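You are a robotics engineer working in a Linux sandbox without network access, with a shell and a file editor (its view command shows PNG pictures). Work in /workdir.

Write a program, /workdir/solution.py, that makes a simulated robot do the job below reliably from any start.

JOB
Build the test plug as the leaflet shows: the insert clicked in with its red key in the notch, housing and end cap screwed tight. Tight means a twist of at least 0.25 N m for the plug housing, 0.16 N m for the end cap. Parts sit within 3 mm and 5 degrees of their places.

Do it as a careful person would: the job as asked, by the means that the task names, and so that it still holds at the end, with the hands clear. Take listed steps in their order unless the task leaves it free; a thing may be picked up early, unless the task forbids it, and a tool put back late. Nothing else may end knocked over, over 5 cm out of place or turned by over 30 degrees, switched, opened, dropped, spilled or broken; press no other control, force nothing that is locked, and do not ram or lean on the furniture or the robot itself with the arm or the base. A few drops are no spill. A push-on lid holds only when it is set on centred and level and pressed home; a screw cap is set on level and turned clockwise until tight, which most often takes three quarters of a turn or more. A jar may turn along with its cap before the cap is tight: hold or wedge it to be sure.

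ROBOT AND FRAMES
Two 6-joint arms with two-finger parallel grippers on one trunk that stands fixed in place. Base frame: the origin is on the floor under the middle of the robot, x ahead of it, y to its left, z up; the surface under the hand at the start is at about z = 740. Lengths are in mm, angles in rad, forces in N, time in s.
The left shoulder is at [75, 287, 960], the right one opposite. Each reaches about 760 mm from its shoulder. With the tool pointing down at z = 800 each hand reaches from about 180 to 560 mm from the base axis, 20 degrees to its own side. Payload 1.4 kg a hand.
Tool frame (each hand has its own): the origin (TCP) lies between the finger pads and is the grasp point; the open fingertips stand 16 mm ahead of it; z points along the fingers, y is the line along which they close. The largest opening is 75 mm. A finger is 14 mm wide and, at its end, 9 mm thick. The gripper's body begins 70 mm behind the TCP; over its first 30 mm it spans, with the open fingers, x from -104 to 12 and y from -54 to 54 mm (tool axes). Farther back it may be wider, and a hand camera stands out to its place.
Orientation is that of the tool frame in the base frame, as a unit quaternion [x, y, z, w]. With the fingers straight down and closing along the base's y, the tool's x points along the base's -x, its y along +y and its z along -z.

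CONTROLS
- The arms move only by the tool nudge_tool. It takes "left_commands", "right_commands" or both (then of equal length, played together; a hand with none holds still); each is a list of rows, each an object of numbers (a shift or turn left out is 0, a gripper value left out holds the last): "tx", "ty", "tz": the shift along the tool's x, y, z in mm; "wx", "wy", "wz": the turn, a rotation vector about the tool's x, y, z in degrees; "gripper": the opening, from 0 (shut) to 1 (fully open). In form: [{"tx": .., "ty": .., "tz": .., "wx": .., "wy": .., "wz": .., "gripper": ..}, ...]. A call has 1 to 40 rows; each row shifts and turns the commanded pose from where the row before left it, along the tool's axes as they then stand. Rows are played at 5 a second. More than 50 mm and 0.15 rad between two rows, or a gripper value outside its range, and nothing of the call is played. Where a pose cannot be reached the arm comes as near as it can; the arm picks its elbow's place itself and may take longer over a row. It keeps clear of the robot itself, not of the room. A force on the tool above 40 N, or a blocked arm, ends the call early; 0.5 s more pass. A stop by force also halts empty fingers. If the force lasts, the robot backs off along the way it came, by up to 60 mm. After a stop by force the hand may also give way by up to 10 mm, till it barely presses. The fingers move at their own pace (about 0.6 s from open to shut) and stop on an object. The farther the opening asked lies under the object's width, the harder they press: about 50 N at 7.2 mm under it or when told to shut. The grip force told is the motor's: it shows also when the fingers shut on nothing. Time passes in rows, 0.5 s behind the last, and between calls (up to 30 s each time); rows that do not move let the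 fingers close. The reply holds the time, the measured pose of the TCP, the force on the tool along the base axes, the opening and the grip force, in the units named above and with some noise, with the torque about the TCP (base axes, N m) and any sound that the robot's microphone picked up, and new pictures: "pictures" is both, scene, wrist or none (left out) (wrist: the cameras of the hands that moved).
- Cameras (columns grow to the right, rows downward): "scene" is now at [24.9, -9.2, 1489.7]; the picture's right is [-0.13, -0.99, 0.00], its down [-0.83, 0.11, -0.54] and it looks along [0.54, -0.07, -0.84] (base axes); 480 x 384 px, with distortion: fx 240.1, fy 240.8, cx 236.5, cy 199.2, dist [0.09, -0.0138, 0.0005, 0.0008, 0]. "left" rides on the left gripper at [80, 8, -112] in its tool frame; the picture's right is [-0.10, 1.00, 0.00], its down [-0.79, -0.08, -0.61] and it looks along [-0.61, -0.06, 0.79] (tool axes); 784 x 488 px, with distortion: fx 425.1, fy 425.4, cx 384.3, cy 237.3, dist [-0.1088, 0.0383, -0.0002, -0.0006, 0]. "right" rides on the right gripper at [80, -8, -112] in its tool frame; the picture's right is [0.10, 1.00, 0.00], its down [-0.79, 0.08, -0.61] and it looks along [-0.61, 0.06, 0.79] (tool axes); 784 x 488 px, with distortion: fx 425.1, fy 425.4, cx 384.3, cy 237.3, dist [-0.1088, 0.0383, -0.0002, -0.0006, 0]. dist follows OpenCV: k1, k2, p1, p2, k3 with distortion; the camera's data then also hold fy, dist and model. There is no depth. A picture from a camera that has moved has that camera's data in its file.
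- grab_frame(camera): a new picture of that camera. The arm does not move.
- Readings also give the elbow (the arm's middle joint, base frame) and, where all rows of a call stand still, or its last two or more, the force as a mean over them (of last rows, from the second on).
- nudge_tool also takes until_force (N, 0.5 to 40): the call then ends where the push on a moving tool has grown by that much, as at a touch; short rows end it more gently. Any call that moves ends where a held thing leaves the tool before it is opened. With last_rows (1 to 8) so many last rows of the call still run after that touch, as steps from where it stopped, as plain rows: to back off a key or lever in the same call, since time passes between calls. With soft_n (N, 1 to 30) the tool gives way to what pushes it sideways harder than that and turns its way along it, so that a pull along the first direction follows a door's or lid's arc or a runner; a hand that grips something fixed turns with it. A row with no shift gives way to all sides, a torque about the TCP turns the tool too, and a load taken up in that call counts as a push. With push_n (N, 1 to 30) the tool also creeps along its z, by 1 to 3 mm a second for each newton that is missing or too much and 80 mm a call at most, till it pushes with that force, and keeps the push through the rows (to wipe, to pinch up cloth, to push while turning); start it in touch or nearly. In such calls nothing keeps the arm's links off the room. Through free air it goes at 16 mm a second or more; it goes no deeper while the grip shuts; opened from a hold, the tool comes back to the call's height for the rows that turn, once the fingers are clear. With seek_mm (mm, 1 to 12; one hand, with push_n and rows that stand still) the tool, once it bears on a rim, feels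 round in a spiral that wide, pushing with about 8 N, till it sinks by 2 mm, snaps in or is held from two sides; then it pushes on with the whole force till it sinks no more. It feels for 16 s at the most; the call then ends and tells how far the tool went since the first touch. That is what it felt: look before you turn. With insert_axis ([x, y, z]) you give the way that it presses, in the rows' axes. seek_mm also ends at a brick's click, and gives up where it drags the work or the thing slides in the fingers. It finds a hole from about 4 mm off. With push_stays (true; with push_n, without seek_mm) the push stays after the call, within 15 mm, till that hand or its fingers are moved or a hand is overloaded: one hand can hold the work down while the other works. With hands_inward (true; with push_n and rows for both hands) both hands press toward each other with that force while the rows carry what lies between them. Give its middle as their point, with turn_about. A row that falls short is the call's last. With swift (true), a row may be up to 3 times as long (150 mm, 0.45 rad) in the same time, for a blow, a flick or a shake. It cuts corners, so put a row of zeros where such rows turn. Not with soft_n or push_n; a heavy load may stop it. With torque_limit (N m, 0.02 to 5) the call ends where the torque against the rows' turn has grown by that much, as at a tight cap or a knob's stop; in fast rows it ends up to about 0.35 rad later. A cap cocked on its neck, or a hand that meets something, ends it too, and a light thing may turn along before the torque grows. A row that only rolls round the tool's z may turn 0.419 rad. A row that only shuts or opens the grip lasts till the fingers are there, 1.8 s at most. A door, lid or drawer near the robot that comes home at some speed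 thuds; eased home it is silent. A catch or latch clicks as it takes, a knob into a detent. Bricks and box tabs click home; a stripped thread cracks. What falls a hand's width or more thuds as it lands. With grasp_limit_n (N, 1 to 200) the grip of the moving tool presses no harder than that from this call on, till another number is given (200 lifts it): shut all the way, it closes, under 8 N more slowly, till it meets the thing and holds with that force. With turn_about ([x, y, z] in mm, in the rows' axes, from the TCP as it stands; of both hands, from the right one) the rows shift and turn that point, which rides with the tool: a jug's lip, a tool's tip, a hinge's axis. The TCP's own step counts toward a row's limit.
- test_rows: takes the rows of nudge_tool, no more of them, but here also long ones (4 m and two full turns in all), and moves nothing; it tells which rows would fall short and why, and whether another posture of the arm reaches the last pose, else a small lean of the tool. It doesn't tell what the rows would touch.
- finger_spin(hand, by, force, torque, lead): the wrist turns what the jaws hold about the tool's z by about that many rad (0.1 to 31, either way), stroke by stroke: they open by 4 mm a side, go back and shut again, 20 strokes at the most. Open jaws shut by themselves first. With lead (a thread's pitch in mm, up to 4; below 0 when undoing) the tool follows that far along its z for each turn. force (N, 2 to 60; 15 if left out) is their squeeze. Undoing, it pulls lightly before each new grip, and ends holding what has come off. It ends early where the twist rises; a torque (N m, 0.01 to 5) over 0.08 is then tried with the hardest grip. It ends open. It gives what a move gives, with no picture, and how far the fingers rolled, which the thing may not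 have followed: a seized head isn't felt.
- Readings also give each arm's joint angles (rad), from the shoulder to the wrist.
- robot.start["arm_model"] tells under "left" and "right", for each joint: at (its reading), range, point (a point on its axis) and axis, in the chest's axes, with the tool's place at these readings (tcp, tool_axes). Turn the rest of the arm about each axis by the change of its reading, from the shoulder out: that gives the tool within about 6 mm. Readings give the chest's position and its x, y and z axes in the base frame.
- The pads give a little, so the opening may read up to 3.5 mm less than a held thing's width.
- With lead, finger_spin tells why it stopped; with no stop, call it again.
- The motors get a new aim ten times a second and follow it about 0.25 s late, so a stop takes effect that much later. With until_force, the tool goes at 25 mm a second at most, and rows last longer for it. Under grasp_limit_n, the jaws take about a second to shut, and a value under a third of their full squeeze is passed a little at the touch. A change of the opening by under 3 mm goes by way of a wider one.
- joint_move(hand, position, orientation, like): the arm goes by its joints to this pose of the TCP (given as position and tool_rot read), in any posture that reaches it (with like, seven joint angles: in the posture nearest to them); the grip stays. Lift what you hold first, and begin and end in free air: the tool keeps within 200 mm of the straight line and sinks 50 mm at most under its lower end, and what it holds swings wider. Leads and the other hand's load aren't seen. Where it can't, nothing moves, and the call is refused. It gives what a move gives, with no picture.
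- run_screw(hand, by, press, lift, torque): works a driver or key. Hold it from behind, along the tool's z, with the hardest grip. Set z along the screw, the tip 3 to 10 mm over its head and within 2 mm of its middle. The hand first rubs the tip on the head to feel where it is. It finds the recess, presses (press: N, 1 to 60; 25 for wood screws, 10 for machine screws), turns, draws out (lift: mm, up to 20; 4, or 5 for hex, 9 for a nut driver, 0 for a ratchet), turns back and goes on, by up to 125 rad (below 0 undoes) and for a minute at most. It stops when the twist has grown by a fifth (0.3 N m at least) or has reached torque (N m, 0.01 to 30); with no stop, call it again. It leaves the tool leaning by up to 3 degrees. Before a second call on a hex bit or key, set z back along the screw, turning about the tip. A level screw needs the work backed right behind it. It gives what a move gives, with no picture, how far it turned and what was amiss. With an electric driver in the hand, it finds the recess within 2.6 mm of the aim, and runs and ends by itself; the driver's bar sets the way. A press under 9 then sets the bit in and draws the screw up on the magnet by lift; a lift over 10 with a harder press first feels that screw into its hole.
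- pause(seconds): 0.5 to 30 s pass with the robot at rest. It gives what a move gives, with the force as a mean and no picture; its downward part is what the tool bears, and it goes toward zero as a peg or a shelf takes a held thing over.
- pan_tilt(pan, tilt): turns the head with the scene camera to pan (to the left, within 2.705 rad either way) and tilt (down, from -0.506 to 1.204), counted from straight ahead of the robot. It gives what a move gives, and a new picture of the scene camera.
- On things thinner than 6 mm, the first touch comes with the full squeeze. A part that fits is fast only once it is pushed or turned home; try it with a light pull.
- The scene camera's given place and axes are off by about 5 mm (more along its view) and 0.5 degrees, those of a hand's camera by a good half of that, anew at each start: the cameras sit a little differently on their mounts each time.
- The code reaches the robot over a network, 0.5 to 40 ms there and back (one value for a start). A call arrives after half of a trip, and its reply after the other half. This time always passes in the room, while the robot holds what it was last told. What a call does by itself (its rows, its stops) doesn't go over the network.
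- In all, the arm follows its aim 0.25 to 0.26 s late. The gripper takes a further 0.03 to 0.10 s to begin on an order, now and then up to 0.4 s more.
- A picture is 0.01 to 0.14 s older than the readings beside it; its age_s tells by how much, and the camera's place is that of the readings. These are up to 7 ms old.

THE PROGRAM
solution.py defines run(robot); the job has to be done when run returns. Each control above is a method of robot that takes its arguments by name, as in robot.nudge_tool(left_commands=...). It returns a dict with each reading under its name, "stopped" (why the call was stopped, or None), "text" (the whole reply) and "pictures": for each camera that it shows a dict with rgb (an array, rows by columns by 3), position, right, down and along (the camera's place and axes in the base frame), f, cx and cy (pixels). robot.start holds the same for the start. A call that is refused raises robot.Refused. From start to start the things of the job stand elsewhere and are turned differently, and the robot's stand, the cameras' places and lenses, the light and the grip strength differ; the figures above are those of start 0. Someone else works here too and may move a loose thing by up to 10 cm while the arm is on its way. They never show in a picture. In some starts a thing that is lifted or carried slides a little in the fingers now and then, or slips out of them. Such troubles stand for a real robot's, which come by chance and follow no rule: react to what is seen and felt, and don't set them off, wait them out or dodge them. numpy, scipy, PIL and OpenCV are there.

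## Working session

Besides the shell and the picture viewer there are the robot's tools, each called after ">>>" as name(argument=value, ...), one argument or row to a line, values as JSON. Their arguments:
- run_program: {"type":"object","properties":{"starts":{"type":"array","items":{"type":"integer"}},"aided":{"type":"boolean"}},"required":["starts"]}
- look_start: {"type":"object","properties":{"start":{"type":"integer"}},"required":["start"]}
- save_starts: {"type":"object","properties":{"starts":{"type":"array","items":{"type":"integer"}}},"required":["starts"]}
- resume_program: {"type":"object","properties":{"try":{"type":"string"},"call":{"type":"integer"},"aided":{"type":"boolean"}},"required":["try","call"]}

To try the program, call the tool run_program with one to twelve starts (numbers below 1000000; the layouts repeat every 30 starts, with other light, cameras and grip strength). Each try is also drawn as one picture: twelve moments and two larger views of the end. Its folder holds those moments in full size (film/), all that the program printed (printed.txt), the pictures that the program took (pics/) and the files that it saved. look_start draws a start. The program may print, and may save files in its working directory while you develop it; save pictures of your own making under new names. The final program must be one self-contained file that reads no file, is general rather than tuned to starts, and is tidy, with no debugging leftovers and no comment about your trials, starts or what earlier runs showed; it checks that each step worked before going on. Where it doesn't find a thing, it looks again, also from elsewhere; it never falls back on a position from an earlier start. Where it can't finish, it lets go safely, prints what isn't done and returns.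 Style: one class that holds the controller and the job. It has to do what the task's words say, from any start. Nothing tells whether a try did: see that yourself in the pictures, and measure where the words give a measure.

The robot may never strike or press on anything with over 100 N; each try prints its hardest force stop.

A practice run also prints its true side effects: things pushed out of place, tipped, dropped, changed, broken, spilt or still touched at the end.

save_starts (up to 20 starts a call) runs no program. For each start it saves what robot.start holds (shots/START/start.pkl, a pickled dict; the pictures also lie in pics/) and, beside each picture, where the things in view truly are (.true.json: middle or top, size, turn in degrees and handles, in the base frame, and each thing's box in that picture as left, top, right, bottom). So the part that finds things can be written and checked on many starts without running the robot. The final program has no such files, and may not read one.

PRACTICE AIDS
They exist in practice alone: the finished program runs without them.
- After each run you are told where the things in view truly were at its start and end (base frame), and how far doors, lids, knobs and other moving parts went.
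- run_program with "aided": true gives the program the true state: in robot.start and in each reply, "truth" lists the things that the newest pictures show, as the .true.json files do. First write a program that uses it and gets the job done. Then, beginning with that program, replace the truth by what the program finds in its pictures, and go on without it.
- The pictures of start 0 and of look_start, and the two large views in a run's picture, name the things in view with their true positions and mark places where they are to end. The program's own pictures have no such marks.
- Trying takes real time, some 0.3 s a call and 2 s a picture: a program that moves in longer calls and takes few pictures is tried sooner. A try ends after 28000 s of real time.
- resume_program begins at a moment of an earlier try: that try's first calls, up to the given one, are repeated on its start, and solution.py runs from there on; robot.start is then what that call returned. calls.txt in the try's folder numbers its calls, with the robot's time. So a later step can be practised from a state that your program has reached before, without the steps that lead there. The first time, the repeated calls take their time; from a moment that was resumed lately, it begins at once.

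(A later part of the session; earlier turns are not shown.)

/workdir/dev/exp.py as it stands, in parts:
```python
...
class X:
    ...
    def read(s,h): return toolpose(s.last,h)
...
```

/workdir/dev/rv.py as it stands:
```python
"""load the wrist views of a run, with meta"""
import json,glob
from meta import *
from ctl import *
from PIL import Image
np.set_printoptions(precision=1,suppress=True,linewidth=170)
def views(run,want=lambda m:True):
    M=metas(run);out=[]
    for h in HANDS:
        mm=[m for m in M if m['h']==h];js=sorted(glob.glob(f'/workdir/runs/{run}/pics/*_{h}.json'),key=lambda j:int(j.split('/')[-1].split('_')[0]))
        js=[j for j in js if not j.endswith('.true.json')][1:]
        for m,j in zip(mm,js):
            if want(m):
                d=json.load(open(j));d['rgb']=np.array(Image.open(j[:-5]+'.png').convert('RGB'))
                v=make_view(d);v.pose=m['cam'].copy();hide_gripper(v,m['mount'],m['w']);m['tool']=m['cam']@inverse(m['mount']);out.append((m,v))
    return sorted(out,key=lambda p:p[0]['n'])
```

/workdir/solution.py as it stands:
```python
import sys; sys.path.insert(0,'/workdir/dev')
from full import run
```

```bash
cd /workdir; sed -n 420,760p dev/ctl.py
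```

```text
            guess = find_fixture(view, guess, (55, 55, 0.2), (4, 4, 0.05))[0]
            fits = [snap(view, outline, guess @ frame(rotvec=turn * UP), 9, (15, 15, 15, 0.08, 0.08, 0.08), RIM)
                    for turn in (0, np.pi)]
        else:
            fits = [snap(view, outline, guess, 9, (5, 5, 5, 0.02, 0.02, 0.02), RIM, 1)]
            if fits[0].score < 0.72:
                fits.append(snap(view, outline, guess, 14, (12, 12, 12, 0.05, 0.05, 0.05), RIM, 3))
        best = max(fits, key=lambda result: result.merit)
        self.trace("fixture", view, best, outline)
        if best.score < 0.5 or best.share < 0.2:
            return False
        if wide and best is fits[1]:
            self.bench.fixture = self.bench.fixture @ frame(rotvec=np.pi * UP)
            self.bench.first = self.bench.first @ frame(rotvec=np.pi * UP)
        seen, joints = inverse(best.pose) @ self.tool(hand), self.joints(hand) - arm.errors
        if best.share > 0.6 and all(np.abs(joints - earlier).max() > 0.25 for earlier, _ in arm.sightings):
            arm.sightings.append((joints, seen))
            self.calibrate()
        arm.slack = inverse(chain(arm, self.joints(hand)[None])[0][0]) @ self.bench.fixture @ seen
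        view.pose = self.tool(hand) @ arm.mount
        return True

    def calibrate(self):
        """Finds the errors of the joints' readings and the fixture's place that agree best with all sightings."""
        bench = self.bench

        def misfit(values):
            fixture = frame(values[12:15]) @ bench.first @ frame(rotvec=values[15] * UP)
            gaps = [gap_between(chain(arm, np.array([joints for joints, _ in arm.sightings]) + errors)[0],
                                fixture @ np.array([seen for _, seen in arm.sightings])) / np.repeat((1.2, 0.006), 3)
                    for arm, errors in zip(self.arms.values(), (values[:6], values[6:12])) if arm.sightings]
            return np.r_[np.vstack(gaps).ravel(), values / np.r_[[0.02, 0.02, 0.02, 0.04, 0.04, 0.04] * 2, 8, 8, 1, 0.03]]

        values = least_squares(misfit, np.zeros(16), loss="soft_l1", f_scale=2, x_scale="jac").x
        for arm, errors in zip(self.arms.values(), (values[:6], values[6:12])):
            arm.errors = errors
        move = frame(np.r_[values[12:14], 0] - bench.shift)
        bench.board, bench.leaflet, bench.brink = move @ bench.board, move @ bench.leaflet, move @ bench.brink
        for pose in {id(pose): pose for pose in [*self.loose.values(), *self.known.values()]}.values():
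            pose[:] = move @ pose
        bench.fixture = frame(values[12:15]) @ bench.first @ frame(rotvec=values[15] * UP)
        bench.shift = np.r_[values[12:14], 0]

    def acquaint(self, hand):
        """Looks at the fixture from several sides, till the errors of this arm are known."""
        arm, visited = self.arms[hand], []
        while len(arm.sightings) < 3 and len(visited) < 6:
            poses, cost = self.viewpoints(apply(self.bench.fixture, (0, 0, BLOCK)), 250 + 25 * (len(visited) // 3), visited)
            cost = cost[HANDS.index(hand)]
            if np.isinf(cost.min()):
                break
            visited.append(poses[cheapest(cost)])
            self.travel_to(hand, visited[-1], WIDE)
            self.sight_fixture(hand, self.look(hand), wide=True)
        arm.acquainted = True

    def support(self, name, places):
        """The height of what a part rests on at a place, or at each of several."""
        x, y = np.abs(apply(inverse(self.bench.board), places)[..., :2]).T
        return TABLE + np.where((name == "ring") & (x < 25) & (y < 18), RAILS, BOARD[2] * ((x < BOARD[0]) & (y < BOARD[1])))

    def places_round(self, name, middle, span):
        """The places within a span where a part may rest: on the bench, but not in the fixture or behind the leaflet."""
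        steps, bench = np.arange(-span, span + 0.1, 3.0), self.bench
        places = grid_of(steps, steps, [0]) + middle
        places[:, 2] = 0.8 * self.support(name, places) + 0.2 * (TABLE + 4)
        taken = [block(bench.fixture, 55, 70, -50, 50), block(bench.leaflet @ frame((-100, 0, 0)), 108, 216, -50, 50)]
        return places[(clearance(places, taken) > 0) & (apply(inverse(bench.brink), places)[:, 0] < 0)]

    def on_rails(self, name):
        return name in self.known and self.support(name, self.known[name][:3, 3]) == TABLE + RAILS

    def note(self, name, pose):
        """Keeps a part's pose, set down on what it rests on."""
        level = pose[2, 2] > np.cos(0.07)
        pose = upright(pose) if level else pose
        floor = self.support(name, middle_of(name, pose)) if level or abs(pose[2, 2]) < 0.05 else TABLE + 1
        self.loose[name] = self.known[name] = raised(pose, floor - hull_of(name, pose)[:, 2].min())

    def identify(self, view, name, place, span):
        """A part's pose within a span of a place, or None. If the other grey part stands there, that is left out."""
        places, twin = self.places_round(name, place, span), TWINS.get(name)
        if not len(places):
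            return None
        result = recognise(view, name, places)
        self.trace("examine", view, {name: result})
        if twin and twin not in self.built:
            other = recognise(view, twin, places)
            self.trace("twin", view, {twin: other})
            if other.merit > max(result.merit, PARTS[twin].score):
                if is_plain(other.pose, span):
                    self.note(twin, other.pose)
                hide(view, hull_of(twin, inverse(view.pose) @ other.pose), 3)
                result = recognise(view, name, places)
                self.trace("again", view, {name: result})
        least = PARTS[name].score if result.pose[2, 2] > 0.8 else min(PARTS[name].score, 0.57)
        return result.pose if result.merit > least else None

    def examine(self, name):
        """Looks closely round the place where a part is thought to be. Returns whether it is there.

        A part that lies, that has been moved or that has been hard to find must show in the same place from two sides.
        """
        spot = place = middle_of(name, self.loose[name])
        used, found = [], []
        while len(used) < 2 + min(len(found), 2) and (view := self.view_place(np.r_[place[:2], TABLE + 18], 215, used)):
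            used.append(self.tool(self.hand))
            for span in (NEAR, FAR):
                pose = self.identify(view, name, place, span)
                if pose is not None:
                    plain = is_plain(pose, span) and not found and self.setbacks < 2
                    if plain or any(alike(name, pose, other) for other in found):
                        self.note(name, pose)
                        return True
                    place, found = middle_of(name, pose), found + [pose]
                    break
        self.shunned.setdefault(name, []).append(spot)
        if self.known.get(name) is self.loose.pop(name):
            del self.known[name]
        elif name in self.known:
            self.loose[name] = self.known[name]
        return False

    def search(self, name):
        """Looks over the bench from nearby, for a part that the head camera does not show."""
        for place in apply(self.bench.board, grid_of((190, 20), (0, 170, -170, 340, -340), [0])):
            self.loose[name] = frame(place)
            if self.examine(name):
                return True
        return False

    def locate(self, name):
        """Finds a part. The two grey parts are told apart first, since the tall one must not be overlooked."""
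        for _ in range(4):
            self.note_spots(self.look_from_head())
            if all([self.examine(other) for other in TWINS
                    if other != name and self.loose.get(other) is not self.known.get(other)]):
                if name not in self.loose:
                    break
                if self.examine(name):
                    return
        if not (name in self.loose and self.examine(name) or self.setbacks > 1 and self.search(name)):
            self.shunned.pop(name, None)
            self.astray = name
            raise RuntimeError(f"the {name} was not found")

    # Fetching

    def mating_cost(self, name):
        """For each hand and grasp, the cost of setting the part on with it."""
        part = PARTS[name]
        cost = self.strain(self.bench.fixture @ frame(part.rest * UP) @ grasps(name), width_of(name) + 14,
                           self.obstacles("plug"), part.gate + 12 - part.rest)
        cost += np.where((TILTS > -0.3) & (TILTS < 0.55), 6 * np.abs(TILTS), np.inf)
        if name == "insert":
            return cost + 2 * share(np.cos(AZIMUTHS), -0.7, 0.3)[:, None]
        return np.broadcast_to(cost.min(axis=1, keepdims=True), cost.shape)

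    def free_spots(self, name):
        """Clear places on the bench round the fixture, the nearest first and well apart."""
        fixture, steps = self.bench.fixture[:3, 3], np.arange(-240, 241, 15.0)
        places = grid_of(steps, steps, [0]) + (*fixture[:2], TABLE)
        gap = clearance(np.float32(places + 3 * UP), self.obstacles(name) + self.ground()[1:])
        places = places[(gap > 30 + SIZES[name][0]) & (apply(inverse(self.bench.brink), places)[:, 0] < -60)]
        spots = []
        for place in places[np.argsort(np.linalg.norm(places - fixture, axis=1))]:
            if all(np.linalg.norm(place - other) > 70 for other in spots):
                spots.append(place)
        return spots[:10]

    def plan(self, name, aside):
        """The hand, the grasp and, if the part is to go aside or needs another grasp, where to put it down. Or None."""
        pose, opening, obstacles = self.known[name], width_of(name) + 16, self.obstacles(name)
        poses = pose @ grasps(name)
        take = self.strain(poses, opening, obstacles, 15) + self.blindness(poses, middle_of(name, pose), name)
        take += 8 * np.abs(poses[..., 2, 1]) + 4 * (1 + poses[..., 2, 2])
        take += 25 * self.on_rails(name) * (poses[..., :3, 1] @ self.bench.board[:3, 0]) ** 2
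        mate = self.mating_cost(name)
        best = cheapest(take + mate)
        plans = [(np.inf if aside else (take + mate)[best], best, None)]
        if plans[0][0] > 9 and np.isfinite(take).any():
            plans += self.detours(name, take, mate)
        cost, (hand, azimuth, tilt), put = min(plans, key=lambda plan: plan[0])
        self.trace("plan", None, (name, cost, HANDS[hand], np.degrees(AZIMUTHS[azimuth]), np.degrees(TILTS[tilt]), put))
        return (HANDS[hand], poses[azimuth, tilt], put) if np.isfinite(cost) else None

    def detours(self, name, take, mate):
        """Plans that stand the part on a free spot or, failing that, lay it there so that it can be stood up next."""
        opening, obstacles, plans = width_of(name) + 16, self.obstacles(name), []
        holds, most = grasps(name), 9 if name == "ring" else 2
        for spot in self.free_spots(name):
            poses = frame(spot) @ holds
            stand = self.strain(poses, opening, obstacles, 15)
            for turn in range(len(AZIMUTHS)):
                then = 7 + (np.roll(stand, -turn, axis=1) + mate).min()
                for slop in range(-most, most + 1):
                    cost = take + np.roll(stand, (-turn, -slop), axis=(1, 2)) + 1.5 * abs(slop) + then
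                    best = cheapest(cost)
                    plans.append((cost[best], best, poses[(best[1] + turn) % len(AZIMUTHS), (best[2] + slop) % len(TILTS)]))
        if np.isfinite([plan[0] for plan in plans]).any() or name == "ring":
            return plans
        for spot in self.free_spots(name)[:6]:
            for lying in resting_poses(name)[2][::3]:
                poses = frame(spot) @ lying @ holds[::len(AZIMUTHS) // 2]
                lie = self.strain(poses, opening, obstacles, 15)
                then = 20 + lie[..., np.abs(TILTS) < 0.95].min()
                for side in (0, 1):
                    for slop in range(-2, 3):
                        cost = take + np.roll(lie[:, side, None], -slop, axis=2) + 1.5 * abs(slop) + then
                        best = cheapest(cost)
                        plans.append((cost[best], best, poses[side, (best[2] + slop) % len(TILTS)]))
        return plans

    def pick(self, hand, name, goal):
        """Takes a part with the tool at about this pose, making sure on the way that it is still there."""
        pose = self.known[name].copy()
        self.travel_to(hand, raised(goal, 12) @ frame((0, 0, -35)), width_of(name) + 16)
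        for span, back, least in ((18, 22, PARTS[name].score - 0.1), (5, 0, 0.35), (4, 0, 0.3)):
            view = self.look(hand)
            result = self.refit(view, name, pose, span, 0.5 * span + 1, 3, 0.04)
            self.trace("pick " + name, view, {name: result})
            if result.merit < least:
                raise RuntimeError(f"the {name} is no longer where it was seen")
            move = frame(apply(result.pose, PARTS[name].grip * UP) - apply(pose, PARTS[name].grip * UP))
            pose, goal = move @ pose, move @ goal
            if span > 4:
                self.glide(hand, goal @ frame((0, 0, -back)))
        self.settle(hand, goal)
        self.shut(hand, name)
        held = inverse(self.tool(hand)) @ pose
        centred = frame((0, -apply(held, PARTS[name].grip * UP)[1], 0)) @ held
        self.held = SimpleNamespace(name=name, pose=centred, score=1.0, tries=0)
        self.astray = None if self.astray == name else self.astray
        for notes in (self.loose, self.known, self.shunned):
            notes.pop(name, None)
        self.lift(hand, 25, 8)

    def release(self, hand):
        name, self.held = self.held.name, None
        self.grip(hand, width_of(name) + 14)

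    def lowered(self, poses, floor=TABLE):
        """Tool poses moved up or down till the held part, or else a fingertip, is just on the floor."""
        points = np.vstack([hull_of(self.held.name, self.held.pose), fingertips(self.held.name) + UP])
        return raised(poses, floor - apply(poses, points)[..., 2].min(axis=-1))

    def put_down(self, hand, goal):
        """Sets the held part down on the bench, with the tool turned as at this pose and over it."""
        name = self.held.name
        self.travel_to(hand, raised(goal, 25))
        self.sight_held(hand, self.look(hand))
        goal = self.lowered(goal, TABLE - 1.5)
        self.glide(hand, goal, 5)
        self.settle(hand, goal, 2.5, 2)
        self.loose[name] = self.tool(hand) @ self.held.pose
        self.release(hand)
        self.lift(hand, 35)

    def take(self, name, aside=False):
        """Picks a part up, and puts it down elsewhere if that is the plan. Returns whether a hand could get at it."""
        plan = self.plan(name, aside)
        if plan and not self.arms[plan[0]].acquainted:
            self.engage(plan[0])
            plan = self.plan(name, aside)
        if plan:
            hand, goal, put = plan
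            self.engage(hand)
            self.pick(hand, name, goal)
            if put is not None:
                self.put_down(hand, put)
        return bool(plan)

    def make_room(self, name, within):
        """Sets aside the nearest other part within a distance of this one. Returns whether it did."""
        gaps = {other: np.linalg.norm(middle_of(other, pose) - middle_of(name, self.known[name]))
                for other, pose in self.loose.items()}
        return any(other != name and gaps[other] < within and self.examine(other) and self.take(other, aside=True)
                   for other in sorted(gaps, key=gaps.get))

    def fetch(self, name):
        """Gets a part into a hand that can set it on."""
        if self.astray != name:
            self.locate(name)
        if self.setbacks > 2:
            self.make_room(name, 70)
        for _ in range(5):
            if not (self.take(name) or self.make_room(name, 150)):
                raise RuntimeError(f"neither hand can get at the {name}")
            if self.held:
                return
            if not self.examine(name):
                self.locate(name)
        raise RuntimeError(f"the {name} could not be brought to the fixture")

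    # Building

    def sight_held(self, hand, view):
        """Fits the held part in a picture, and hides it there. A poorer fit than before starts a wider search."""
        held, tool = self.held, self.tool(hand)
        result = self.refit(view, held.name, tool @ held.pose, 2, 1.5, 1.5, 0.03)
        if result.merit < held.score - 0.12:
            wide = self.refit(view, held.name, tool @ held.pose, 10, 5, 6, 0.15)
            result = wide if wide.merit > result.merit + 0.04 else result
        self.trace("held", view, {held.name: result})
        if result.merit > 0.4:
            held.pose, held.score = inverse(tool) @ result.pose, result.merit
        hide(view, hull_of(held.name, inverse(view.pose) @ tool @ held.pose), 3)

    def measure(self, hand):
        """The held part's pose in the fixture's frame, from a new picture."""
        view = self.look(hand)
        self.sight_held(hand, view)
        if not self.sight_fixture(hand, view):
            raise RuntimeError("the fixture does not show in the hand's picture")
        pose = inverse(self.bench.fixture) @ self.tool(hand) @ self.held.pose
        self.trace("measure", None, pose)
        return pose

    def line_up(self, hand, goal, pose, senses):
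        """Brings the held part from one pose in the fixture's frame to another. Returns the pose reached, and senses."""
        name = self.held.name
        for gain in (1, 1, 0.7, 0.6, 0.6, 0.6, 0.6):
            move = self.bench.fixture @ partway(pose, goal, gain) @ inverse(self.bench.fixture @ pose)
            senses = self.swoop(hand, move @ self.tool(hand), senses)
            pose = self.measure(hand)
            gap = gap_between(pose, goal)
            if gain < 1 and np.linalg.norm(gap[:3]) > 6:
                raise RuntimeError(f"the {name} could not be lined up")
            if (np.hypot(*gap[:2]) < PARTS[name].play and abs(gap[2]) < 3 and np.hypot(*gap[3:5]) < 0.03
                    and (name != "insert" or abs(gap[5]) < 0.025)):
                break
        return pose, senses

    def set_on(self, hand):
        """Lowers the held part into its place. Where it catches, it is lifted and lined up anew, a little aside."""
        name, part = self.held.name, PARTS[self.held.name]
        self.held.tries += 1
        spins = frame(rotvec=np.outer([0] if name == "insert" else AZIMUTHS, UP))
        poses = self.bench.fixture @ frame(part.rest * UP) @ spins @ inverse(self.held.pose)
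        cost = self.strain(poses, width_of(name) + 14, self.obstacles("plug"), part.gate + 15 - part.rest)
        cost = cost[HANDS.index(hand)]
```

```bash
cd /workdir; sed -n 760,1100p dev/ctl.py
```

```text
        cost = cost[HANDS.index(hand)]
        if np.isinf(cost.min()):
            raise RuntimeError(f"the {name} does not sit right in the fingers")
        best = np.argmin(cost + 0.3 * sum(np.minimum(np.roll(cost, step), 2) for step in (-1, 1, 2, 3)))
        self.travel_to(hand, raised(poses[best], part.gate + 12 - part.rest))
        pose, senses, drift = self.measure(hand), None, np.zeros(3)
        if apply(inverse(self.held.pose), fingertips(name))[:, 2].min() < part.tips:
            self.held.tries += 1
            raise RuntimeError(f"the fingers reach too far down the {name}")
        ahead = unit(apply(inverse(self.bench.fixture) @ poses[best], (-1000, 0, 0)) * (1, 1, 0))
        for along, aside in ((0, 0), (0, 0), (1, 0), (-1, 0), (0, 0.8), (0, -0.8), (2, 0), (-2, 0)):
            place = part.gate * UP + 1.2 * part.play * (along * ahead + aside * np.cross(UP, ahead)) - drift
            start, senses = self.line_up(hand, frame(place) @ spins[best], pose, senses)
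            stroke = start[2, 3] - part.rest + BEYOND
            self.lift(hand, -stroke, 2.5)
            pose = self.measure(hand)
            if pose[2, 3] > part.past and np.hypot(*pose[:2, 3]) < 2 * part.play:
                stroke += 8
                self.lift(hand, -8, 2.5)
                pose = self.measure(hand)
            if pose[2, 3] < part.past:
                return
            drift += 0.6 * (np.clip(pose[:3, 3] - start[:3, 3], -2 * part.play, 2 * part.play) * (1, 1, 0) - drift)
            self.lift(hand, stroke + 15, 5)
            pose = raised(start, 15)
        raise RuntimeError(f"the {name} would not go on")

    def find_notch(self, hand):
        """Presses the insert lightly, twisting it to and fro while its key rests on the rim. Returns the stroke."""
        pressed = 0.0
        for twist in np.radians([0, 4, -8, 12, -16, 20, -24, 28, -32, 36]):
            if twist:
                self.swing(hand, twist, pace=2)
            self.lift(hand, -7 * (pressed < 10), 3)
            pressed += 7 * (pressed < 10)
            if self.clicked or self.measure(hand)[2, 3] < 54:
                return pressed
        raise RuntimeError("the insert's key did not find the notch")

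    def click_in(self, hand):
        """Presses the insert home and lets go. A side load can keep its catch from holding; a new grip removes that."""
        pressed = self.find_notch(hand)
        self.held, self.astray = None, "insert"
        for _ in range(4):
            while not self.clicked and pressed < 40:
                self.lift(hand, -5, 3)
                pressed += 5
            home = self.tool(hand)
            self.lift(hand, max(pressed - 9, 0))
            self.grip(hand, width_of("insert") + 14)
            if self.clicked:
                self.astray = None
                return
            self.settle(hand, raised(home, 1), 1.0)
            self.shut(hand, "insert")
            pressed = 0.0
        raise RuntimeError("the insert did not click in")

    def swing(self, hand, angle, sink=0.0, pace=40.0, **options):
        """Turns the tool about the plug's axis, sinking by so much a turn. Returns the angle that it was sent."""
        arm, fixture = self.arms[hand], self.bench.fixture
        angles = np.linspace(0, angle, 2 + int(abs(angle) / 0.1))[1:, None]
        poses = fixture @ frame(angles * sink / (2 * np.pi) * UP, angles * UP) @ inverse(fixture) @ self.tool(hand)
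        joints = self.joints(hand)
        roll = np.sign(chain(arm, joints[None])[2][0, 5, 5]) * np.eye(6)[5]
        path, reached = solve(arm, poses @ inverse(arm.slack), joints + angles * roll, 0.03)
        count = np.cumprod(reached).sum()
        if count:
            self.follow(hand, path[:count], pace, pace / 2.5, **options)
        return angles[count - 1, 0] if count else 0.0

    def choose_stroke(self, name):
        """The hand, the first grasp and the angle of the longest clockwise stroke round a screwed part."""
        holds = raised(grasps(name)[:, :7], 1)
        poses = self.bench.fixture @ frame(self.built[name] * UP) @ holds
        cost, first = (self.strain(poses, width_of(name) + 16, self.obstacles("plug"), lift) for lift in (5, HOVER + 3))
        easy = cost < 4 + min(self.setbacks, 3)
        steps = np.cumprod([np.roll(easy, step, axis=1) for step in range(16)], axis=0).sum(axis=0)
        merit = np.where((steps > 2) & np.isfinite(first), steps - 10 * TILTS[:7], -np.inf)
        merit[HANDS.index(self.hand)] += 1.5
        best = cheapest(-merit)
        self.trace("stroke", None, (HANDS[best[0]], best, steps[best]))
        if np.isinf(merit[best]):
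            raise RuntimeError(f"neither hand can turn the {name}")
        return HANDS[best[0]], holds[best[1:]], (steps[best] - 1) * AZIMUTHS[1]

    def turn(self, hand, name, stroke):
        """Turns the gripped part clockwise by a stroke at most. Returns the angle, and whether the part is tight."""
        start, torque = self.tool(hand), PARTS[name].torque

        def turned():
            return (0.5 - turn_of(upright(self.tool(hand) @ inverse(start)))[2]) % (2 * np.pi) - 0.5

        while stroke - turned() > 0.12:
            if not self.swing(hand, turned() - stroke, PITCH, torque_limit=0.25) or not self.reading["stopped"]:
                break
            for _ in range(8):
                if not self.swing(hand, -0.045, rest=3):
                    return turned(), False
                self.trace("torque", None, (np.degrees(turned()), self.reading[hand + "_moment"]))
                if self.reading[hand + "_moment"][2] > torque:
                    return turned(), True
        return turned(), False

    def screw(self, name):
        """Screws a part down, stroke by stroke, till it is tight."""
        hand, hold, stroke = self.choose_stroke(name)
        self.engage(hand)
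        opening = width_of(name) + 16
        self.travel_to(hand, self.bench.fixture @ frame((self.built[name] + HOVER) * UP) @ hold, opening)
        self.sight_fixture(hand, self.look(hand))
        total = 0.0
        while total < 7 * 2 * np.pi:
            goal = self.bench.fixture @ frame(self.built[name] * UP) @ hold
            self.glide(hand, goal)
            self.settle(hand, goal, 2.5, 3)
            self.shut(hand, name)
            angle, tight = self.turn(hand, name, stroke)
            self.trace("turned", None, (np.degrees(angle), np.degrees(total + angle), self.reading[hand + "_moment"]))
            self.grip(hand, opening)
            if tight:
                self.built[name] = SEATS[name]
                return
            total += max(angle, 0.3)
            self.built[name] = max(SEATS[name], self.built[name] - angle * PITCH / (2 * np.pi))
            self.swing(hand, angle)
        self.give_up(name)
        raise RuntimeError(f"the {name} did not come tight")

    def give_up(self, name):
        """Takes back that a part is in place, so that it is looked for and dealt with anew."""
        self.built.pop(name, None)
        self.astray, self.todo = name, [other for other in PARTS if other == name or other in self.todo]

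    def view_plug(self, used):
        return self.view_place(apply(self.bench.fixture, 55 * UP), 250, used)

    def align(self, view, name):
        """Sets a picture's camera right by the fixture, leaving out a part's seat. Returns whether it did."""
        rest, seat = SimpleNamespace(**{**vars(view), "hidden": view.hidden.copy()}), frame((SEATS[name] + 3) * UP)
        hide(rest, hull_of(name, inverse(view.pose) @ self.bench.fixture @ seat), 8)
        shown = self.sight_fixture(self.hand, rest, without=name)
        view.pose = rest.pose
        return shown

    def shows_seated(self, name, view):
        """Whether a hand's picture shows a part on the plug at its height."""
        if not (view and self.align(view, name)):
            return False
        result = self.refit(view, name, self.bench.fixture @ frame(self.built[name] * UP), 3, 1, 3, 0.04)
        self.trace("inspect", view, {name: result})
        self.trace("measure", None, inverse(self.bench.fixture) @ result.pose)
        return result.merit > PARTS[name].score - 0.06 and sits(inverse(self.bench.fixture) @ result.pose, self.built[name])

    def survey(self, name):
        """Looks for a part on and round the fixture from three sides. Returns its pose in the fixture's frame, or None."""
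        views, used = [], []
        while len(views) < 3 and len(used) < 5 and (view := self.view_plug(used)):
            used.append(self.tool(self.hand))
            if self.align(view, name):
                views.append(view)
        if not views:
            raise RuntimeError("the fixture does not show in the hand's pictures")
        result = find_fallen(views, name, self.bench.fixture, self.built_but(name))
        self.trace("survey", None, (name, views, result))
        return inverse(self.bench.fixture) @ result.pose if result.merit > min(PARTS[name].score + 0.04, 0.57) else None

    def inspect(self, name, felt):
        """Withdraws and makes sure that the part sits right. What was felt counts unless it is seen to be wrong."""
        self.lift(self.hand, max(SIZES[name][1] - PARTS[name].grip, 0) + 25)
        if not (self.shows_seated(name, self.look(self.hand))
                or self.shows_seated(name, self.view_plug([self.tool(self.hand)]))):
            pose = self.survey(name) if felt else None
            if not (felt and (pose is None or sits(pose, self.built[name]))):
                self.give_up(name)
                raise RuntimeError(f"the {name} does not sit where it should")

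    def retrieve(self, name):
        """Finds a part that may have fallen or caught on the fixture. It is left there if it sits right."""
        for notes in (self.loose, self.known):
            notes.pop(name, None)
        pose, part = self.survey(name), PARTS[name]
        height = None if pose is None else np.clip(pose[2, 3], SEATS[name], part.rest if part.torque else SEATS[name])
        if pose is None:
            self.astray = None
        elif sits(pose, height) and pose[2, 3] < part.past and (name != "insert" or self.clicked):
            self.built[name], self.astray = height, None
        else:
            self.loose[name] = self.known[name] = self.bench.fixture @ pose
        beside = pose is None or np.hypot(*middle_of(name, pose)[:2]) > 30
        if name == "housing" and beside and not self.shows_seated("sleeve", self.look(self.hand)):
            self.give_up("sleeve")
            raise RuntimeError("the sleeve is no longer in place")

    def place(self, name):
        """Sets the held part on, clicks it in if it is the insert, and lets go."""
        self.set_on(self.hand)
        if name == "insert":
            self.click_in(self.hand)
        else:
            self.lift(self.hand, 2)
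            self.release(self.hand)
        self.built[name] = PARTS[name].rest if PARTS[name].torque else SEATS[name]
        self.inspect(name, name == "insert")

    def install(self):
        """Builds the next part in."""
        name = self.todo[0]
        if self.astray == name:
            self.retrieve(name)
        if name not in self.built:
            if not self.held:
                self.fetch(name)
            self.place(name)
        if PARTS[name].torque:
            self.screw(name)
            self.inspect(name, True)
        self.todo.remove(name)

    def put_away(self):
        hand, name = self.hand, self.held.name
        poses = frame(self.free_spots(name))[:, None] @ frame(rotvec=np.outer(AZIMUTHS, UP))
        standing, level = poses @ inverse(self.held.pose), poses @ pointing(0, 0) @ frame(-self.held.pose[:3, 3])
        for poses in (self.lowered(standing), self.lowered(level)):
            cost = self.strain(poses, width_of(name) + 16, self.obstacles(), 25)[HANDS.index(hand)]
            if np.isfinite(cost.min()):
                return self.put_down(hand, poses[cheapest(cost)])
        raise RuntimeError(f"there is no place to put the {name} down")

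    def recover(self):
        """Gets back to free air. A held part is put down, unless it has failed to go on only once."""
        hand = self.hand
        if not self.held:
            self.grip(hand, np.clip(self.opening(hand) + 12, 45, WIDE))
        self.lift(hand, np.clip(TABLE + 210 - self.tool(hand)[2, 3], 0, 50), 8)
        if self.held and self.held.tries != 1:
            self.put_away()

    def leave(self):
        """Empties the hand and folds the arm away."""
        if self.held:
            self.put_away()
        self.park(self.hand)

    def attempt(self, step, tries):
        """Runs a step till it works, recovering in between. Returns the last trouble, or None."""
        for self.setbacks in range(tries):
            try:
                if self.setbacks:
                    self.recover()
                step()
                return None
            except (RuntimeError, ValueError, cv2.error, self.robot.Refused) as error:
                trouble = str(error)
                self.trace("ERROR", None, trouble)
        return trouble

    def build(self):
        trouble = self.attempt(self.find_bench, 2)
        for _ in range(2 * len(PARTS)):
            if self.todo and not trouble:
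                trouble = self.attempt(self.install, 8)
        if self.attempt(self.leave, 4) and self.held:
            self.attempt(lambda: self.release(self.hand), 1)
        if self.todo:
            print(f"Not done: {', '.join(self.todo)} ({trouble or 'parts kept coming off'}).")
        if "insert" not in self.todo and not self.clicked:
            print("Not done: the insert's catch has let go again.")

    def trace(self, *args):
        pass
```

```bash
cd /workdir; python3 dev/build.py /workdir/solution.py; wc -l solution.py; python3 -c "
import ast,sys
src=open('solution.py').read()
t=ast.parse(src)
print([n.name for n in t.body if isinstance(n,ast.ClassDef)])
print([ast.unparse(n) for n in t.body if isinstance(n,(ast.Import,ast.ImportFrom))])
"; grep -n "trace\|open(\|print(\|truth" solution.py; python3 -m pyflakes solution.py 2>&1 | head; diff dev/safety_2.py solution.py; sed -n 1,30p solution.py; tail -12 solution.py
```

```text
unused: ['run', '__init__'] lines 1929 longest 124
1929 solution.py
['PlugBuilder']
['import itertools', 'from collections import namedtuple', 'from types import SimpleNamespace', 'import cv2', 'import numpy as np', 'from scipy.ndimage import gaussian_filter1d', 'from scipy.optimize import least_squares', 'from scipy.sparse import csr_matrix', 'from scipy.sparse.csgraph import dijkstra', 'from scipy.spatial.transform import Rotation']
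1923:            print(f"Not done: {', '.join(self.todo)} ({trouble or 'parts kept coming off'}).")
1925:            print("Not done: the insert's catch has let go again.")
python3.13: No module named pyflakes
644a645
>     """Points that span a part: a drum, or the housing with its cone."""
646c647,648
<     return apply(pose, drum(radius, 0, height, 24))
---
>     corners = SHAPES[name].corners[[1, 2, 3, 5]] if name == "housing" else ((radius, 0), (radius, height))
>     return apply(pose, np.vstack([circle_edge(*corner, ANY, count=24)[:, :3] for corner in corners]))
769,774c771,777
<     radius, height = SIZES[name]
<     leans = [(0, 1), (0.28, 8), (np.pi / 2, 24)]
<     leans += {"ring": [(0.7, 16), (1.15, 24)], "cap": [(np.pi, 1)], "housing": [(np.pi, 1)]}.get(name, [])
<     return [frame(UP * (radius * np.sin(lean) + height / 2 * abs(np.cos(lean))),
<                   np.arange(count)[:, None] * 2 * np.pi / count * UP)
<             @ frame(rotvec=(0, lean, 0)) @ frame(-height / 2 * UP) for lean, count in leans]
---
>     own = {"ring": [(0.7, 16), (1.15, 24)], "cap": [(np.pi, 1)], "housing": [(np.pi / 2 + 0.22, 24), (np.pi, 1)]}
>     groups = []
>     for lean, count in [(0, 1), (0.28, 8), (np.pi / 2, 24)] + own.get(name, []):
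>         pose = frame(rotvec=(0, lean, 0)) @ frame(-SIZES[name][1] / 2 * UP)
>         turns = np.outer(np.arange(count) * 2 * np.pi / count, UP)
>         groups.append(frame(-hull_of(name, pose)[:, 2].min() * UP, turns) @ pose)
>     return groups
1421c1424,1425
<         return result.pose if result.merit > PARTS[name].score else None
---
>         least = PARTS[name].score if result.pose[2, 2] > 0.8 else min(PARTS[name].score, 0.57)
>         return result.pose if result.merit > least else None
1426c1430
<         A part that lies, or that has been moved, must show in the same place from two sides.
---
>         A part that lies, that has been moved or that has been hard to find must show in the same place from two sides.
1435c1439,1440
<                     if any(alike(name, pose, other) for other in found) or is_plain(pose, span) and not found:
---
>                     plain = is_plain(pose, span) and not found and self.setbacks < 2
>                     if plain or any(alike(name, pose, other) for other in found):
"""Builds the test plug on its fixture: sealing ring, insert, sleeve, housing and end cap, in the leaflet's order.

The head camera finds the fixture and the loose parts roughly. A hand camera then fits their outlines, and measures
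each held part against the fixture, so that it is lined up by sight before it is set on.
Lengths are in mm and angles in rad. A pose is a 4 x 4 matrix, in the base frame unless said otherwise.
"""
import itertools
from collections import namedtuple
from types import SimpleNamespace

import cv2
import numpy as np
from scipy.ndimage import gaussian_filter1d
from scipy.optimize import least_squares
from scipy.sparse import csr_matrix
from scipy.sparse.csgraph import dijkstra
from scipy.spatial.transform import Rotation

UP = np.array([0.0, 0.0, 1.0])

# Colour mixes (of red, green, blue) that are higher inside an edge than outside it.
ANY = (0.0, 0.0, 0.0)
BRIGHT = (0.33, 0.34, 0.33)
DARK = (-0.33, -0.34, -0.33)
BLUE = (-1.0, 0.0, 1.0)
NOT_BLUE = (1.0, 0.0, -1.0)
ORANGE = (1.0, 0.0, -1.0)
GREEN = (-0.7, 1.4, -0.7)
RED = (1.0, -1.0, 0.0)

            if self.todo and not trouble:
                trouble = self.attempt(self.install, 8)
        if self.attempt(self.leave, 4) and self.held:
            self.attempt(lambda: self.release(self.hand), 1)
        if self.todo:
            print(f"Not done: {', '.join(self.todo)} ({trouble or 'parts kept coming off'}).")
        if "insert" not in self.todo and not self.clicked:
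            print("Not done: the insert's catch has let go again.")


def run(robot):
    PlugBuilder(robot).build()
```

```bash
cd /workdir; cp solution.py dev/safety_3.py
```

```text
(no output)
```

>>> run_program(
  starts=[312,313,314,315,316,317,318,319,320,321,322,323],
)

```text
start 312: the program ran to its end; ended at 748 s after 257 calls; force stops 0; side effects: none; picture: runs/062_start312/film.png
truly, at the start (base frame, mm): sealing ring middle [529.0, -191.0, 757.0], turned -130.0 degrees; spacer sleeve middle [534.0, -58.0, 751.0], turned 179.0 degrees; contact insert middle [522.0, 34.0, 765.0], turned 95.0 degrees; plug housing middle [416.0, -274.0, 777.0], turned -53.0 degrees; end cap middle [412.0, -176.0, 750.0], turned 33.0 degrees; peg board middle [529.0, -191.0, 747.0], turned -130.0 degrees; leaflet middle [687.0, -316.0, 873.0], turned -126.0 degrees
truly, at the end (base frame, mm): sealing ring middle [425.0, -71.0, 804.0], turned 6.0 degrees; contact insert middle [423.0, -70.0, 817.0], turned -135.0 degrees; plug housing middle [424.0, -71.0, 837.0], turned -133.0 degrees; end cap middle [424.0, -71.0, 866.0], turned 33.0 degrees; bench bin middle [354.0, -792.0, 782.0], turned -135.0 degrees

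start 313: the program ran to its end; ended at 740 s after 254 calls; force stops 0; side effects: none; picture: runs/062_start313/film.png
truly, at the start (base frame, mm): sealing ring middle [500.0, -178.0, 757.0], turned -135.0 degrees; spacer sleeve middle [450.0, -152.0, 751.0], turned 159.0 degrees; contact insert middle [340.0, -57.0, 765.0], turned -40.0 degrees; plug housing middle [685.0, -8.0, 771.0], turned -138.0 degrees; end cap middle [360.0, -278.0, 754.0], turned -54.0 degrees; peg board middle [500.0, -178.0, 747.0], turned -135.0 degrees; leaflet middle [550.0, -402.0, 873.0], turned -140.0 degrees
truly, at the end (base frame, mm): sealing ring middle [389.0, -106.0, 804.0], turned 10.0 degrees; spacer sleeve middle [389.0, -106.0, 841.0], turned -65.0 degrees; contact insert middle [388.0, -105.0, 817.0], turned -139.0 degrees; plug housing middle [389.0, -106.0, 837.0], turned -16.0 degrees; end cap middle [389.0, -106.0, 866.0], turned -103.0 degrees; terminal block middle [287.0, -791.0, 753.0], turned -140.0 degrees; leaflet middle [550.0, -402.0, 873.0], turned -140.0 degrees; bench bin middle [318.0, -827.0, 782.0], turned -135.0 degrees

start 314: the program ran to its end; ended at 777 s after 254 calls; force stops 0; side effects: none; picture: runs/062_start314/film.png
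truly, at the start (base frame, mm): sealing ring middle [577.0, -3.0, 757.0], turned -141.0 degrees; spacer sleeve middle [439.0, -196.0, 751.0], turned -140.0 degrees; contact insert middle [691.0, 222.0, 765.0], turned -64.0 degrees; plug housing middle [501.0, 229.0, 771.0], turned 151.0 degrees; end cap middle [624.0, 154.0, 750.0], turned -98.0 degrees; peg board middle [577.0, -3.0, 747.0], turned -141.0 degrees
truly, at the end (base frame, mm): sealing ring middle [460.0, 106.0, 804.0], turned -160.0 degrees; plug housing middle [460.0, 106.0, 837.0], turned -131.0 degrees; end cap middle [460.0, 106.0, 866.0], turned -144.0 degrees; terminal block middle [357.0, -579.0, 753.0], turned -140.0 degrees; bench bin middle [389.0, -615.0, 782.0], turned -135.0 degrees; terminal block middle [421.0, -651.0, 753.0], turned -130.0 degrees

start 315: the program ran to its end; ended at 827 s after 270 calls; force stops 0; side effects: none; picture: runs/062_start315/film.png
truly, at the start (base frame, mm): sealing ring middle [423.0, -123.0, 757.0], turned -136.0 degrees; spacer sleeve middle [602.0, -20.0, 751.0], turned -177.0 degrees; contact insert middle [569.0, 36.0, 765.0], turned 167.0 degrees; plug housing middle [471.0, 87.0, 771.0], turned -2.0 degrees; end cap middle [350.0, -256.0, 754.0], turned -154.0 degrees; peg board middle [423.0, -123.0, 747.0], turned -136.0 degrees; leaflet middle [557.0, -263.0, 873.0], turned -137.0 degrees
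truly, at the end (base frame, mm): sealing ring middle [353.0, 0.0, 804.0], turned -1.0 degrees; spacer sleeve middle [353.0, 0.0, 841.0], turned 152.0 degrees; contact insert middle [353.0, 1.0, 817.0], turned -135.0 degrees; plug housing middle [354.0, 0.0, 837.0], turned -117.0 degrees; end cap middle [354.0, 0.0, 866.0], turned 26.0 degrees; terminal block middle [251.0, -685.0, 753.0], turned -140.0 degrees; bench bin middle [283.0, -721.0, 782.0], turned -135.0 degrees; terminal block middle [315.0, -757.0, 753.0], turned -130.0 degrees

start 316: the program ran to its end; ended at 723 s after 248 calls; force stops 0; side effects: none; picture: runs/062_start316/film.png
truly, at the start (base frame, mm): sealing ring middle [453.0, -170.0, 757.0], turned -135.0 degrees; spacer sleeve middle [300.0, -189.0, 751.0], turned 95.0 degrees; contact insert middle [518.0, 23.0, 765.0], turned 47.0 degrees; plug housing middle [406.0, 29.0, 771.0], turned -68.0 degrees; end cap middle [344.0, -239.0, 756.0], turned 58.0 degrees; peg board middle [453.0, -170.0, 747.0], turned -135.0 degrees; leaflet middle [558.0, -375.0, 873.0], turned -119.0 degrees
truly, at the end (base frame, mm): sealing ring middle [354.0, -70.0, 804.0], turned 0.0 degrees; spacer sleeve middle [353.0, -71.0, 841.0], turned -39.0 degrees; plug housing middle [354.0, -71.0, 837.0], turned -47.0 degrees; end cap middle [354.0, -71.0, 866.0], turned 31.0 degrees; terminal block middle [251.0, -756.0, 753.0], turned -140.0 degrees; bench bin middle [283.0, -792.0, 782.0], turned -135.0 degrees; leaflet middle [558.0, -375.0, 873.0], turned -119.0 degrees

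start 317: the program ran to its end; ended at 746 s after 264 calls; force stops 0; side effects: none; picture: runs/062_start317/film.png
truly, at the start (base frame, mm): sealing ring middle [523.0, -170.0, 757.0], turned -135.0 degrees; spacer sleeve middle [605.0, -190.0, 751.0], turned -91.0 degrees; contact insert middle [524.0, -78.0, 765.0], turned -73.0 degrees; plug housing middle [352.0, -134.0, 771.0], turned 84.0 degrees; end cap middle [692.0, -28.0, 750.0], turned -24.0 degrees; peg board middle [523.0, -170.0, 747.0], turned -135.0 degrees; leaflet middle [730.0, -262.0, 873.0], turned -131.0 degrees
truly, at the end (base frame, mm): sealing ring middle [425.0, -71.0, 804.0], turned 6.0 degrees; spacer sleeve middle [424.0, -70.0, 841.0], turned -135.0 degrees; contact insert middle [423.0, -70.0, 817.0], turned -135.0 degrees; plug housing middle [424.0, -71.0, 837.0], turned -91.0 degrees; end cap middle [424.0, -71.0, 866.0], turned 62.0 degrees; terminal block middle [322.0, -756.0, 753.0], turned -140.0 degrees; bench bin middle [354.0, -792.0, 782.0], turned -135.0 degrees

start 318: the program ran to its end; ended at 796 s after 286 calls; force stops 0; side effects: none; picture: runs/062_start318/film.png
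truly, at the start (base frame, mm): sealing ring middle [559.0, 7.0, 757.0], turned -135.0 degrees; spacer sleeve middle [556.0, 151.0, 751.0], turned -24.0 degrees; contact insert middle [466.0, 206.0, 765.0], turned -31.0 degrees; plug housing middle [376.0, -173.0, 771.0], turned 147.0 degrees; end cap middle [494.0, -170.0, 750.0], turned -12.0 degrees; terminal block middle [357.0, -579.0, 753.0], turned -140.0 degrees; bench bin middle [389.0, -615.0, 782.0], turned -135.0 degrees; terminal block middle [421.0, -651.0, 753.0], turned -130.0 degrees
truly, at the end (base frame, mm): sealing ring middle [460.0, 106.0, 804.0], turned -163.0 degrees; plug housing middle [460.0, 106.0, 837.0], turned 118.0 degrees; end cap middle [460.0, 106.0, 866.0], turned -124.0 degrees; terminal block middle [357.0, -579.0, 753.0], turned -140.0 degrees; bench bin middle [389.0, -615.0, 782.0], turned -135.0 degrees; terminal block middle [421.0, -651.0, 753.0], turned -130.0 degrees

start 319: the program ran to its end; ended at 674 s after 238 calls; force stops 0; side effects: none; picture: runs/062_start319/film.png
truly, at the start (base frame, mm): sealing ring middle [575.0, 9.0, 757.0], turned -128.0 degrees; spacer sleeve middle [592.0, 84.0, 757.0], turned -143.0 degrees; contact insert middle [348.0, 90.0, 765.0], turned -83.0 degrees; plug housing middle [480.0, -37.0, 775.0], turned 27.0 degrees; end cap middle [366.0, -29.0, 750.0], turned 171.0 degrees; leaflet middle [625.0, -261.0, 873.0], turned -145.0 degrees; peg board middle [575.0, 9.0, 747.0], turned -128.0 degrees
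truly, at the end (base frame, mm): sealing ring middle [424.0, 71.0, 804.0], turned -156.0 degrees; plug housing middle [424.0, 71.0, 837.0], turned 15.0 degrees; end cap middle [424.0, 71.0, 866.0], turned 110.0 degrees; terminal block middle [322.0, -614.0, 753.0], turned -140.0 degrees; bench bin middle [354.0, -650.0, 782.0], turned -135.0 degrees; terminal block middle [386.0, -687.0, 753.0], turned -130.0 degrees

start 320: the program ran to its end; ended at 744 s after 250 calls; force stops 0; side effects: none; picture: runs/062_start320/film.png
truly, at the start (base frame, mm): sealing ring middle [507.0, -7.0, 757.0], turned -140.0 degrees; spacer sleeve middle [327.0, -168.0, 751.0], turned 103.0 degrees; contact insert middle [631.0, 64.0, 771.0], turned -162.0 degrees; plug housing middle [323.0, 7.0, 771.0], turned 61.0 degrees; end cap middle [592.0, 191.0, 750.0], turned -64.0 degrees; peg board middle [507.0, -7.0, 747.0], turned -140.0 degrees; leaflet middle [625.0, -199.0, 873.0], turned -132.0 degrees
truly, at the end (base frame, mm): sealing ring middle [424.0, 71.0, 804.0], turned -170.0 degrees; plug housing middle [424.0, 71.0, 837.0], turned 8.0 degrees; end cap middle [424.0, 71.0, 866.0], turned 118.0 degrees; terminal block middle [322.0, -614.0, 753.0], turned -140.0 degrees; bench bin middle [354.0, -651.0, 782.0], turned -135.0 degrees; terminal block middle [385.0, -687.0, 753.0], turned -130.0 degrees

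start 321: the program ran to its end; ended at 722 s after 256 calls; force stops 0; side effects: none; picture: runs/062_start321/film.png
truly, at the start (base frame, mm): sealing ring middle [581.0, -217.0, 757.0], turned -129.0 degrees; spacer sleeve middle [383.0, -337.0, 751.0], turned 167.0 degrees; contact insert middle [537.0, -134.0, 765.0], turned 114.0 degrees; plug housing middle [418.0, -206.0, 771.0], turned 128.0 degrees; end cap middle [521.0, -241.0, 756.0], turned -115.0 degrees; peg board middle [581.0, -217.0, 747.0], turned -129.0 degrees; leaflet middle [687.0, -399.0, 873.0], turned -124.0 degrees
truly, at the end (base frame, mm): spacer sleeve middle [460.0, -106.0, 841.0], turned -60.0 degrees; plug housing middle [460.0, -106.0, 837.0], turned 160.0 degrees; end cap middle [460.0, -106.0, 866.0], turned -2.0 degrees

start 322: the program ran to its end; ended at 929 s after 313 calls; force stops 0; side effects: none; picture: runs/062_start322/film.png
truly, at the start (base frame, mm): sealing ring middle [523.0, 99.0, 757.0], turned -45.0 degrees; spacer sleeve middle [327.0, 149.0, 751.0], turned -69.0 degrees; contact insert middle [513.0, 202.0, 753.0], turned 133.0 degrees; plug housing middle [682.0, -168.0, 771.0], turned 109.0 degrees; end cap middle [480.0, 39.0, 750.0], turned 161.0 degrees; peg board middle [523.0, 99.0, 747.0], turned -45.0 degrees; leaflet middle [609.0, 281.0, 873.0], turned -45.0 degrees
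truly, at the end (base frame, mm): sealing ring middle [425.0, 0.0, 804.0], turned -31.0 degrees; plug housing middle [424.0, 0.0, 837.0], turned 107.0 degrees; end cap middle [424.0, 0.0, 866.0], turned -51.0 degrees; insulating tape middle [368.0, 721.0, 749.0], turned -45.0 degrees

start 323: the program ran to its end; ended at 683 s after 236 calls; force stops 0; side effects: none; picture: runs/062_start323/film.png
truly, at the start (base frame, mm): sealing ring middle [559.0, -205.0, 757.0], turned -135.0 degrees; spacer sleeve middle [394.0, -334.0, 751.0], turned 30.0 degrees; contact insert middle [554.0, -25.0, 765.0], turned -81.0 degrees; plug housing middle [483.0, -379.0, 771.0], turned 44.0 degrees; end cap middle [608.0, -162.0, 756.0], turned -33.0 degrees; peg board middle [559.0, -205.0, 747.0], turned -135.0 degrees
truly, at the end (base frame, mm): spacer sleeve middle [459.0, -106.0, 841.0], turned -179.0 degrees; contact insert middle [459.0, -105.0, 817.0], turned -136.0 degrees; plug housing middle [460.0, -106.0, 837.0], turned 80.0 degrees; end cap middle [460.0, -106.0, 866.0], turned -78.0 degrees
```

```bash
cd /workdir; for d in runs/062_*; do echo "$d: printed=$(wc -c < $d/printed.txt)"; done; cat dev/raw.py; ls runs/062_start312; head -c 1500 runs/062_start312/calls.txt; echo; tail -n 12 runs/062_start312/calls.txt | cut -c1-260
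```

```text
runs/062_start312: printed=0
runs/062_start313: printed=0
runs/062_start314: printed=0
runs/062_start315: printed=0
runs/062_start316: printed=0
runs/062_start317: printed=0
runs/062_start318: printed=0
runs/062_start319: printed=0
runs/062_start320: printed=0
runs/062_start321: printed=0
runs/062_start322: printed=0
runs/062_start323: printed=0
"""views from an unlogged run; the camera is set right by the fixture"""
from rv import *
from shape import draw
def raw_view(run,n,fixture,built,opening=75.):
    j=[j for j in glob.glob(f'/workdir/runs/{run}/pics/{n:03d}_*.json') if 'true' not in j][0];h=j[:-5].split('_')[-1]
    def load(j):
        d=json.load(open(j));d['rgb']=np.array(Image.open(j[:-5]+'.png').convert('RGB'));return make_view(d)
    key=(run,h)
    if key not in M_: M_[key]=find_mount(load(f'/workdir/runs/{run}/pics/000_{h}.json'),MOUNTS[h],75)
    v=load(j);v.pose=v.pose@inverse(MOUNTS[h])@M_[key];hide_gripper(v,M_[key],opening);ol=lambda eye:fixture_outline(eye,built)
    r=snap(v,ol,fixture,30,(15,15,15,.08,.08,.08),RIM,4)
    if r.score>.5 and r.share>.2: v.pose=fixture@inverse(r.pose)@v.pose
    return v,r
M_={}
def tile(v,name,pose,text,half=110):
    im=draw(v,pose,outline_of(name)(eye_of(v,pose)),None,1);u=np.clip(pixels_of(v,middle_of(name,pose)).astype(int),0,(783,487))
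    im=np.pad(im,((half,half),(half,half),(0,0)))[u[1]:u[1]+2*half,u[0]:u[0]+2*half][::-1,::-1,::-1].copy();cv2.putText(im,text,(2,14),0,.5,(0,0,255),1);return im
def sheet(ims,cols=7):
    ims=ims+[0*ims[0]]*(-len(ims)%cols);cv2.imwrite('/workdir/view/a.png',np.vstack([np.hstack(ims[i:i+cols]) for i in range(0,len(ims),cols)]))
calls.txt
film
film.png
pics
printed.txt
solution.py
1 7.0 s nudge_tool
2 11.6 s nudge_tool
3 11.6 s grab_frame
4 13.9 s grab_frame
5 22.3 s nudge_tool
6 22.4 s grab_frame
7 28.8 s nudge_tool
8 28.9 s grab_frame
9 37.1 s nudge_tool
10 37.2 s grab_frame
11 42.7 s nudge_tool
12 42.7 s grab_frame
13 53.9 s nudge_tool
14 54.0 s grab_frame
15 70.7 s nudge_tool
16 70.7 s grab_frame
17 84.2 s nudge_tool
18 84.2 s grab_frame
19 87.7 s nudge_tool
20 87.7 s grab_frame
21 90.7 s nudge_tool
22 90.8 s grab_frame
23 92.1 s nudge_tool
24 96.0 s nudge_tool
25 99.5 s nudge_tool
26 101.5 s nudge_tool
27 107.7 s nudge_tool
28 107.7 s grab_frame
29 112.5 s nudge_tool
30 112.6 s grab_frame
31 117.6 s nudge_tool
32 117.6 s grab_frame
33 122.7 s nudge_tool
34 122.7 s grab_frame
35 125.7 s nudge_tool
36 125.7 s grab_frame
37 127.0 s nudge_tool
38 128.1 s nudge_tool
39 129.7 s nudge_tool
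40 129.7 s grab_frame
41 136.9 s nudge_tool
42 136.9 s grab_frame
43 146.2 s nudge_tool
44 146.3 s grab_frame
45 165.9 s nudge_tool
46 172.9 s nudge_tool
47 172.9 s grab_frame
48 179.8 s nudge_tool
49 179.8 s grab_frame
50 185.7 s nudge_tool
51 185.8 s grab_frame
52 200.1 s nudge_tool
53 200.1 s grab_frame
54 203.8 s nudge_tool
55 203.8 s grab_frame
56 207.0 s nudge_tool
57 207.0 s grab_frame
58 208.6 s nudge_tool
59 210.5 s nudge_tool
60 216.9 s nudge_tool
61 216.9 s grab_frame
62 221.0 s nudge_tool
63 222.3 s nudge_tool
64 223.7 s nudge_tool
65 225.2 s nudge_tool
66 227.0 s nudge_tool
67 229.9 s nudge_tool
68 230.0 s grab_frame
69 241.2 s nudge_tool
70 247.4 s nudge_
246 727.8 s nudge_tool
247 728.8 s nudge_tool
248 729.9 s nudge_tool
249 732.1 s nudge_tool
250 733.5 s nudge_tool
251 734.8 s nudge_tool
252 736.2 s nudge_tool
253 737.5 s nudge_tool
254 738.7 s nudge_tool
255 740.4 s nudge_tool
256 740.5 s grab_frame
257 748.3 s nudge_tool
```

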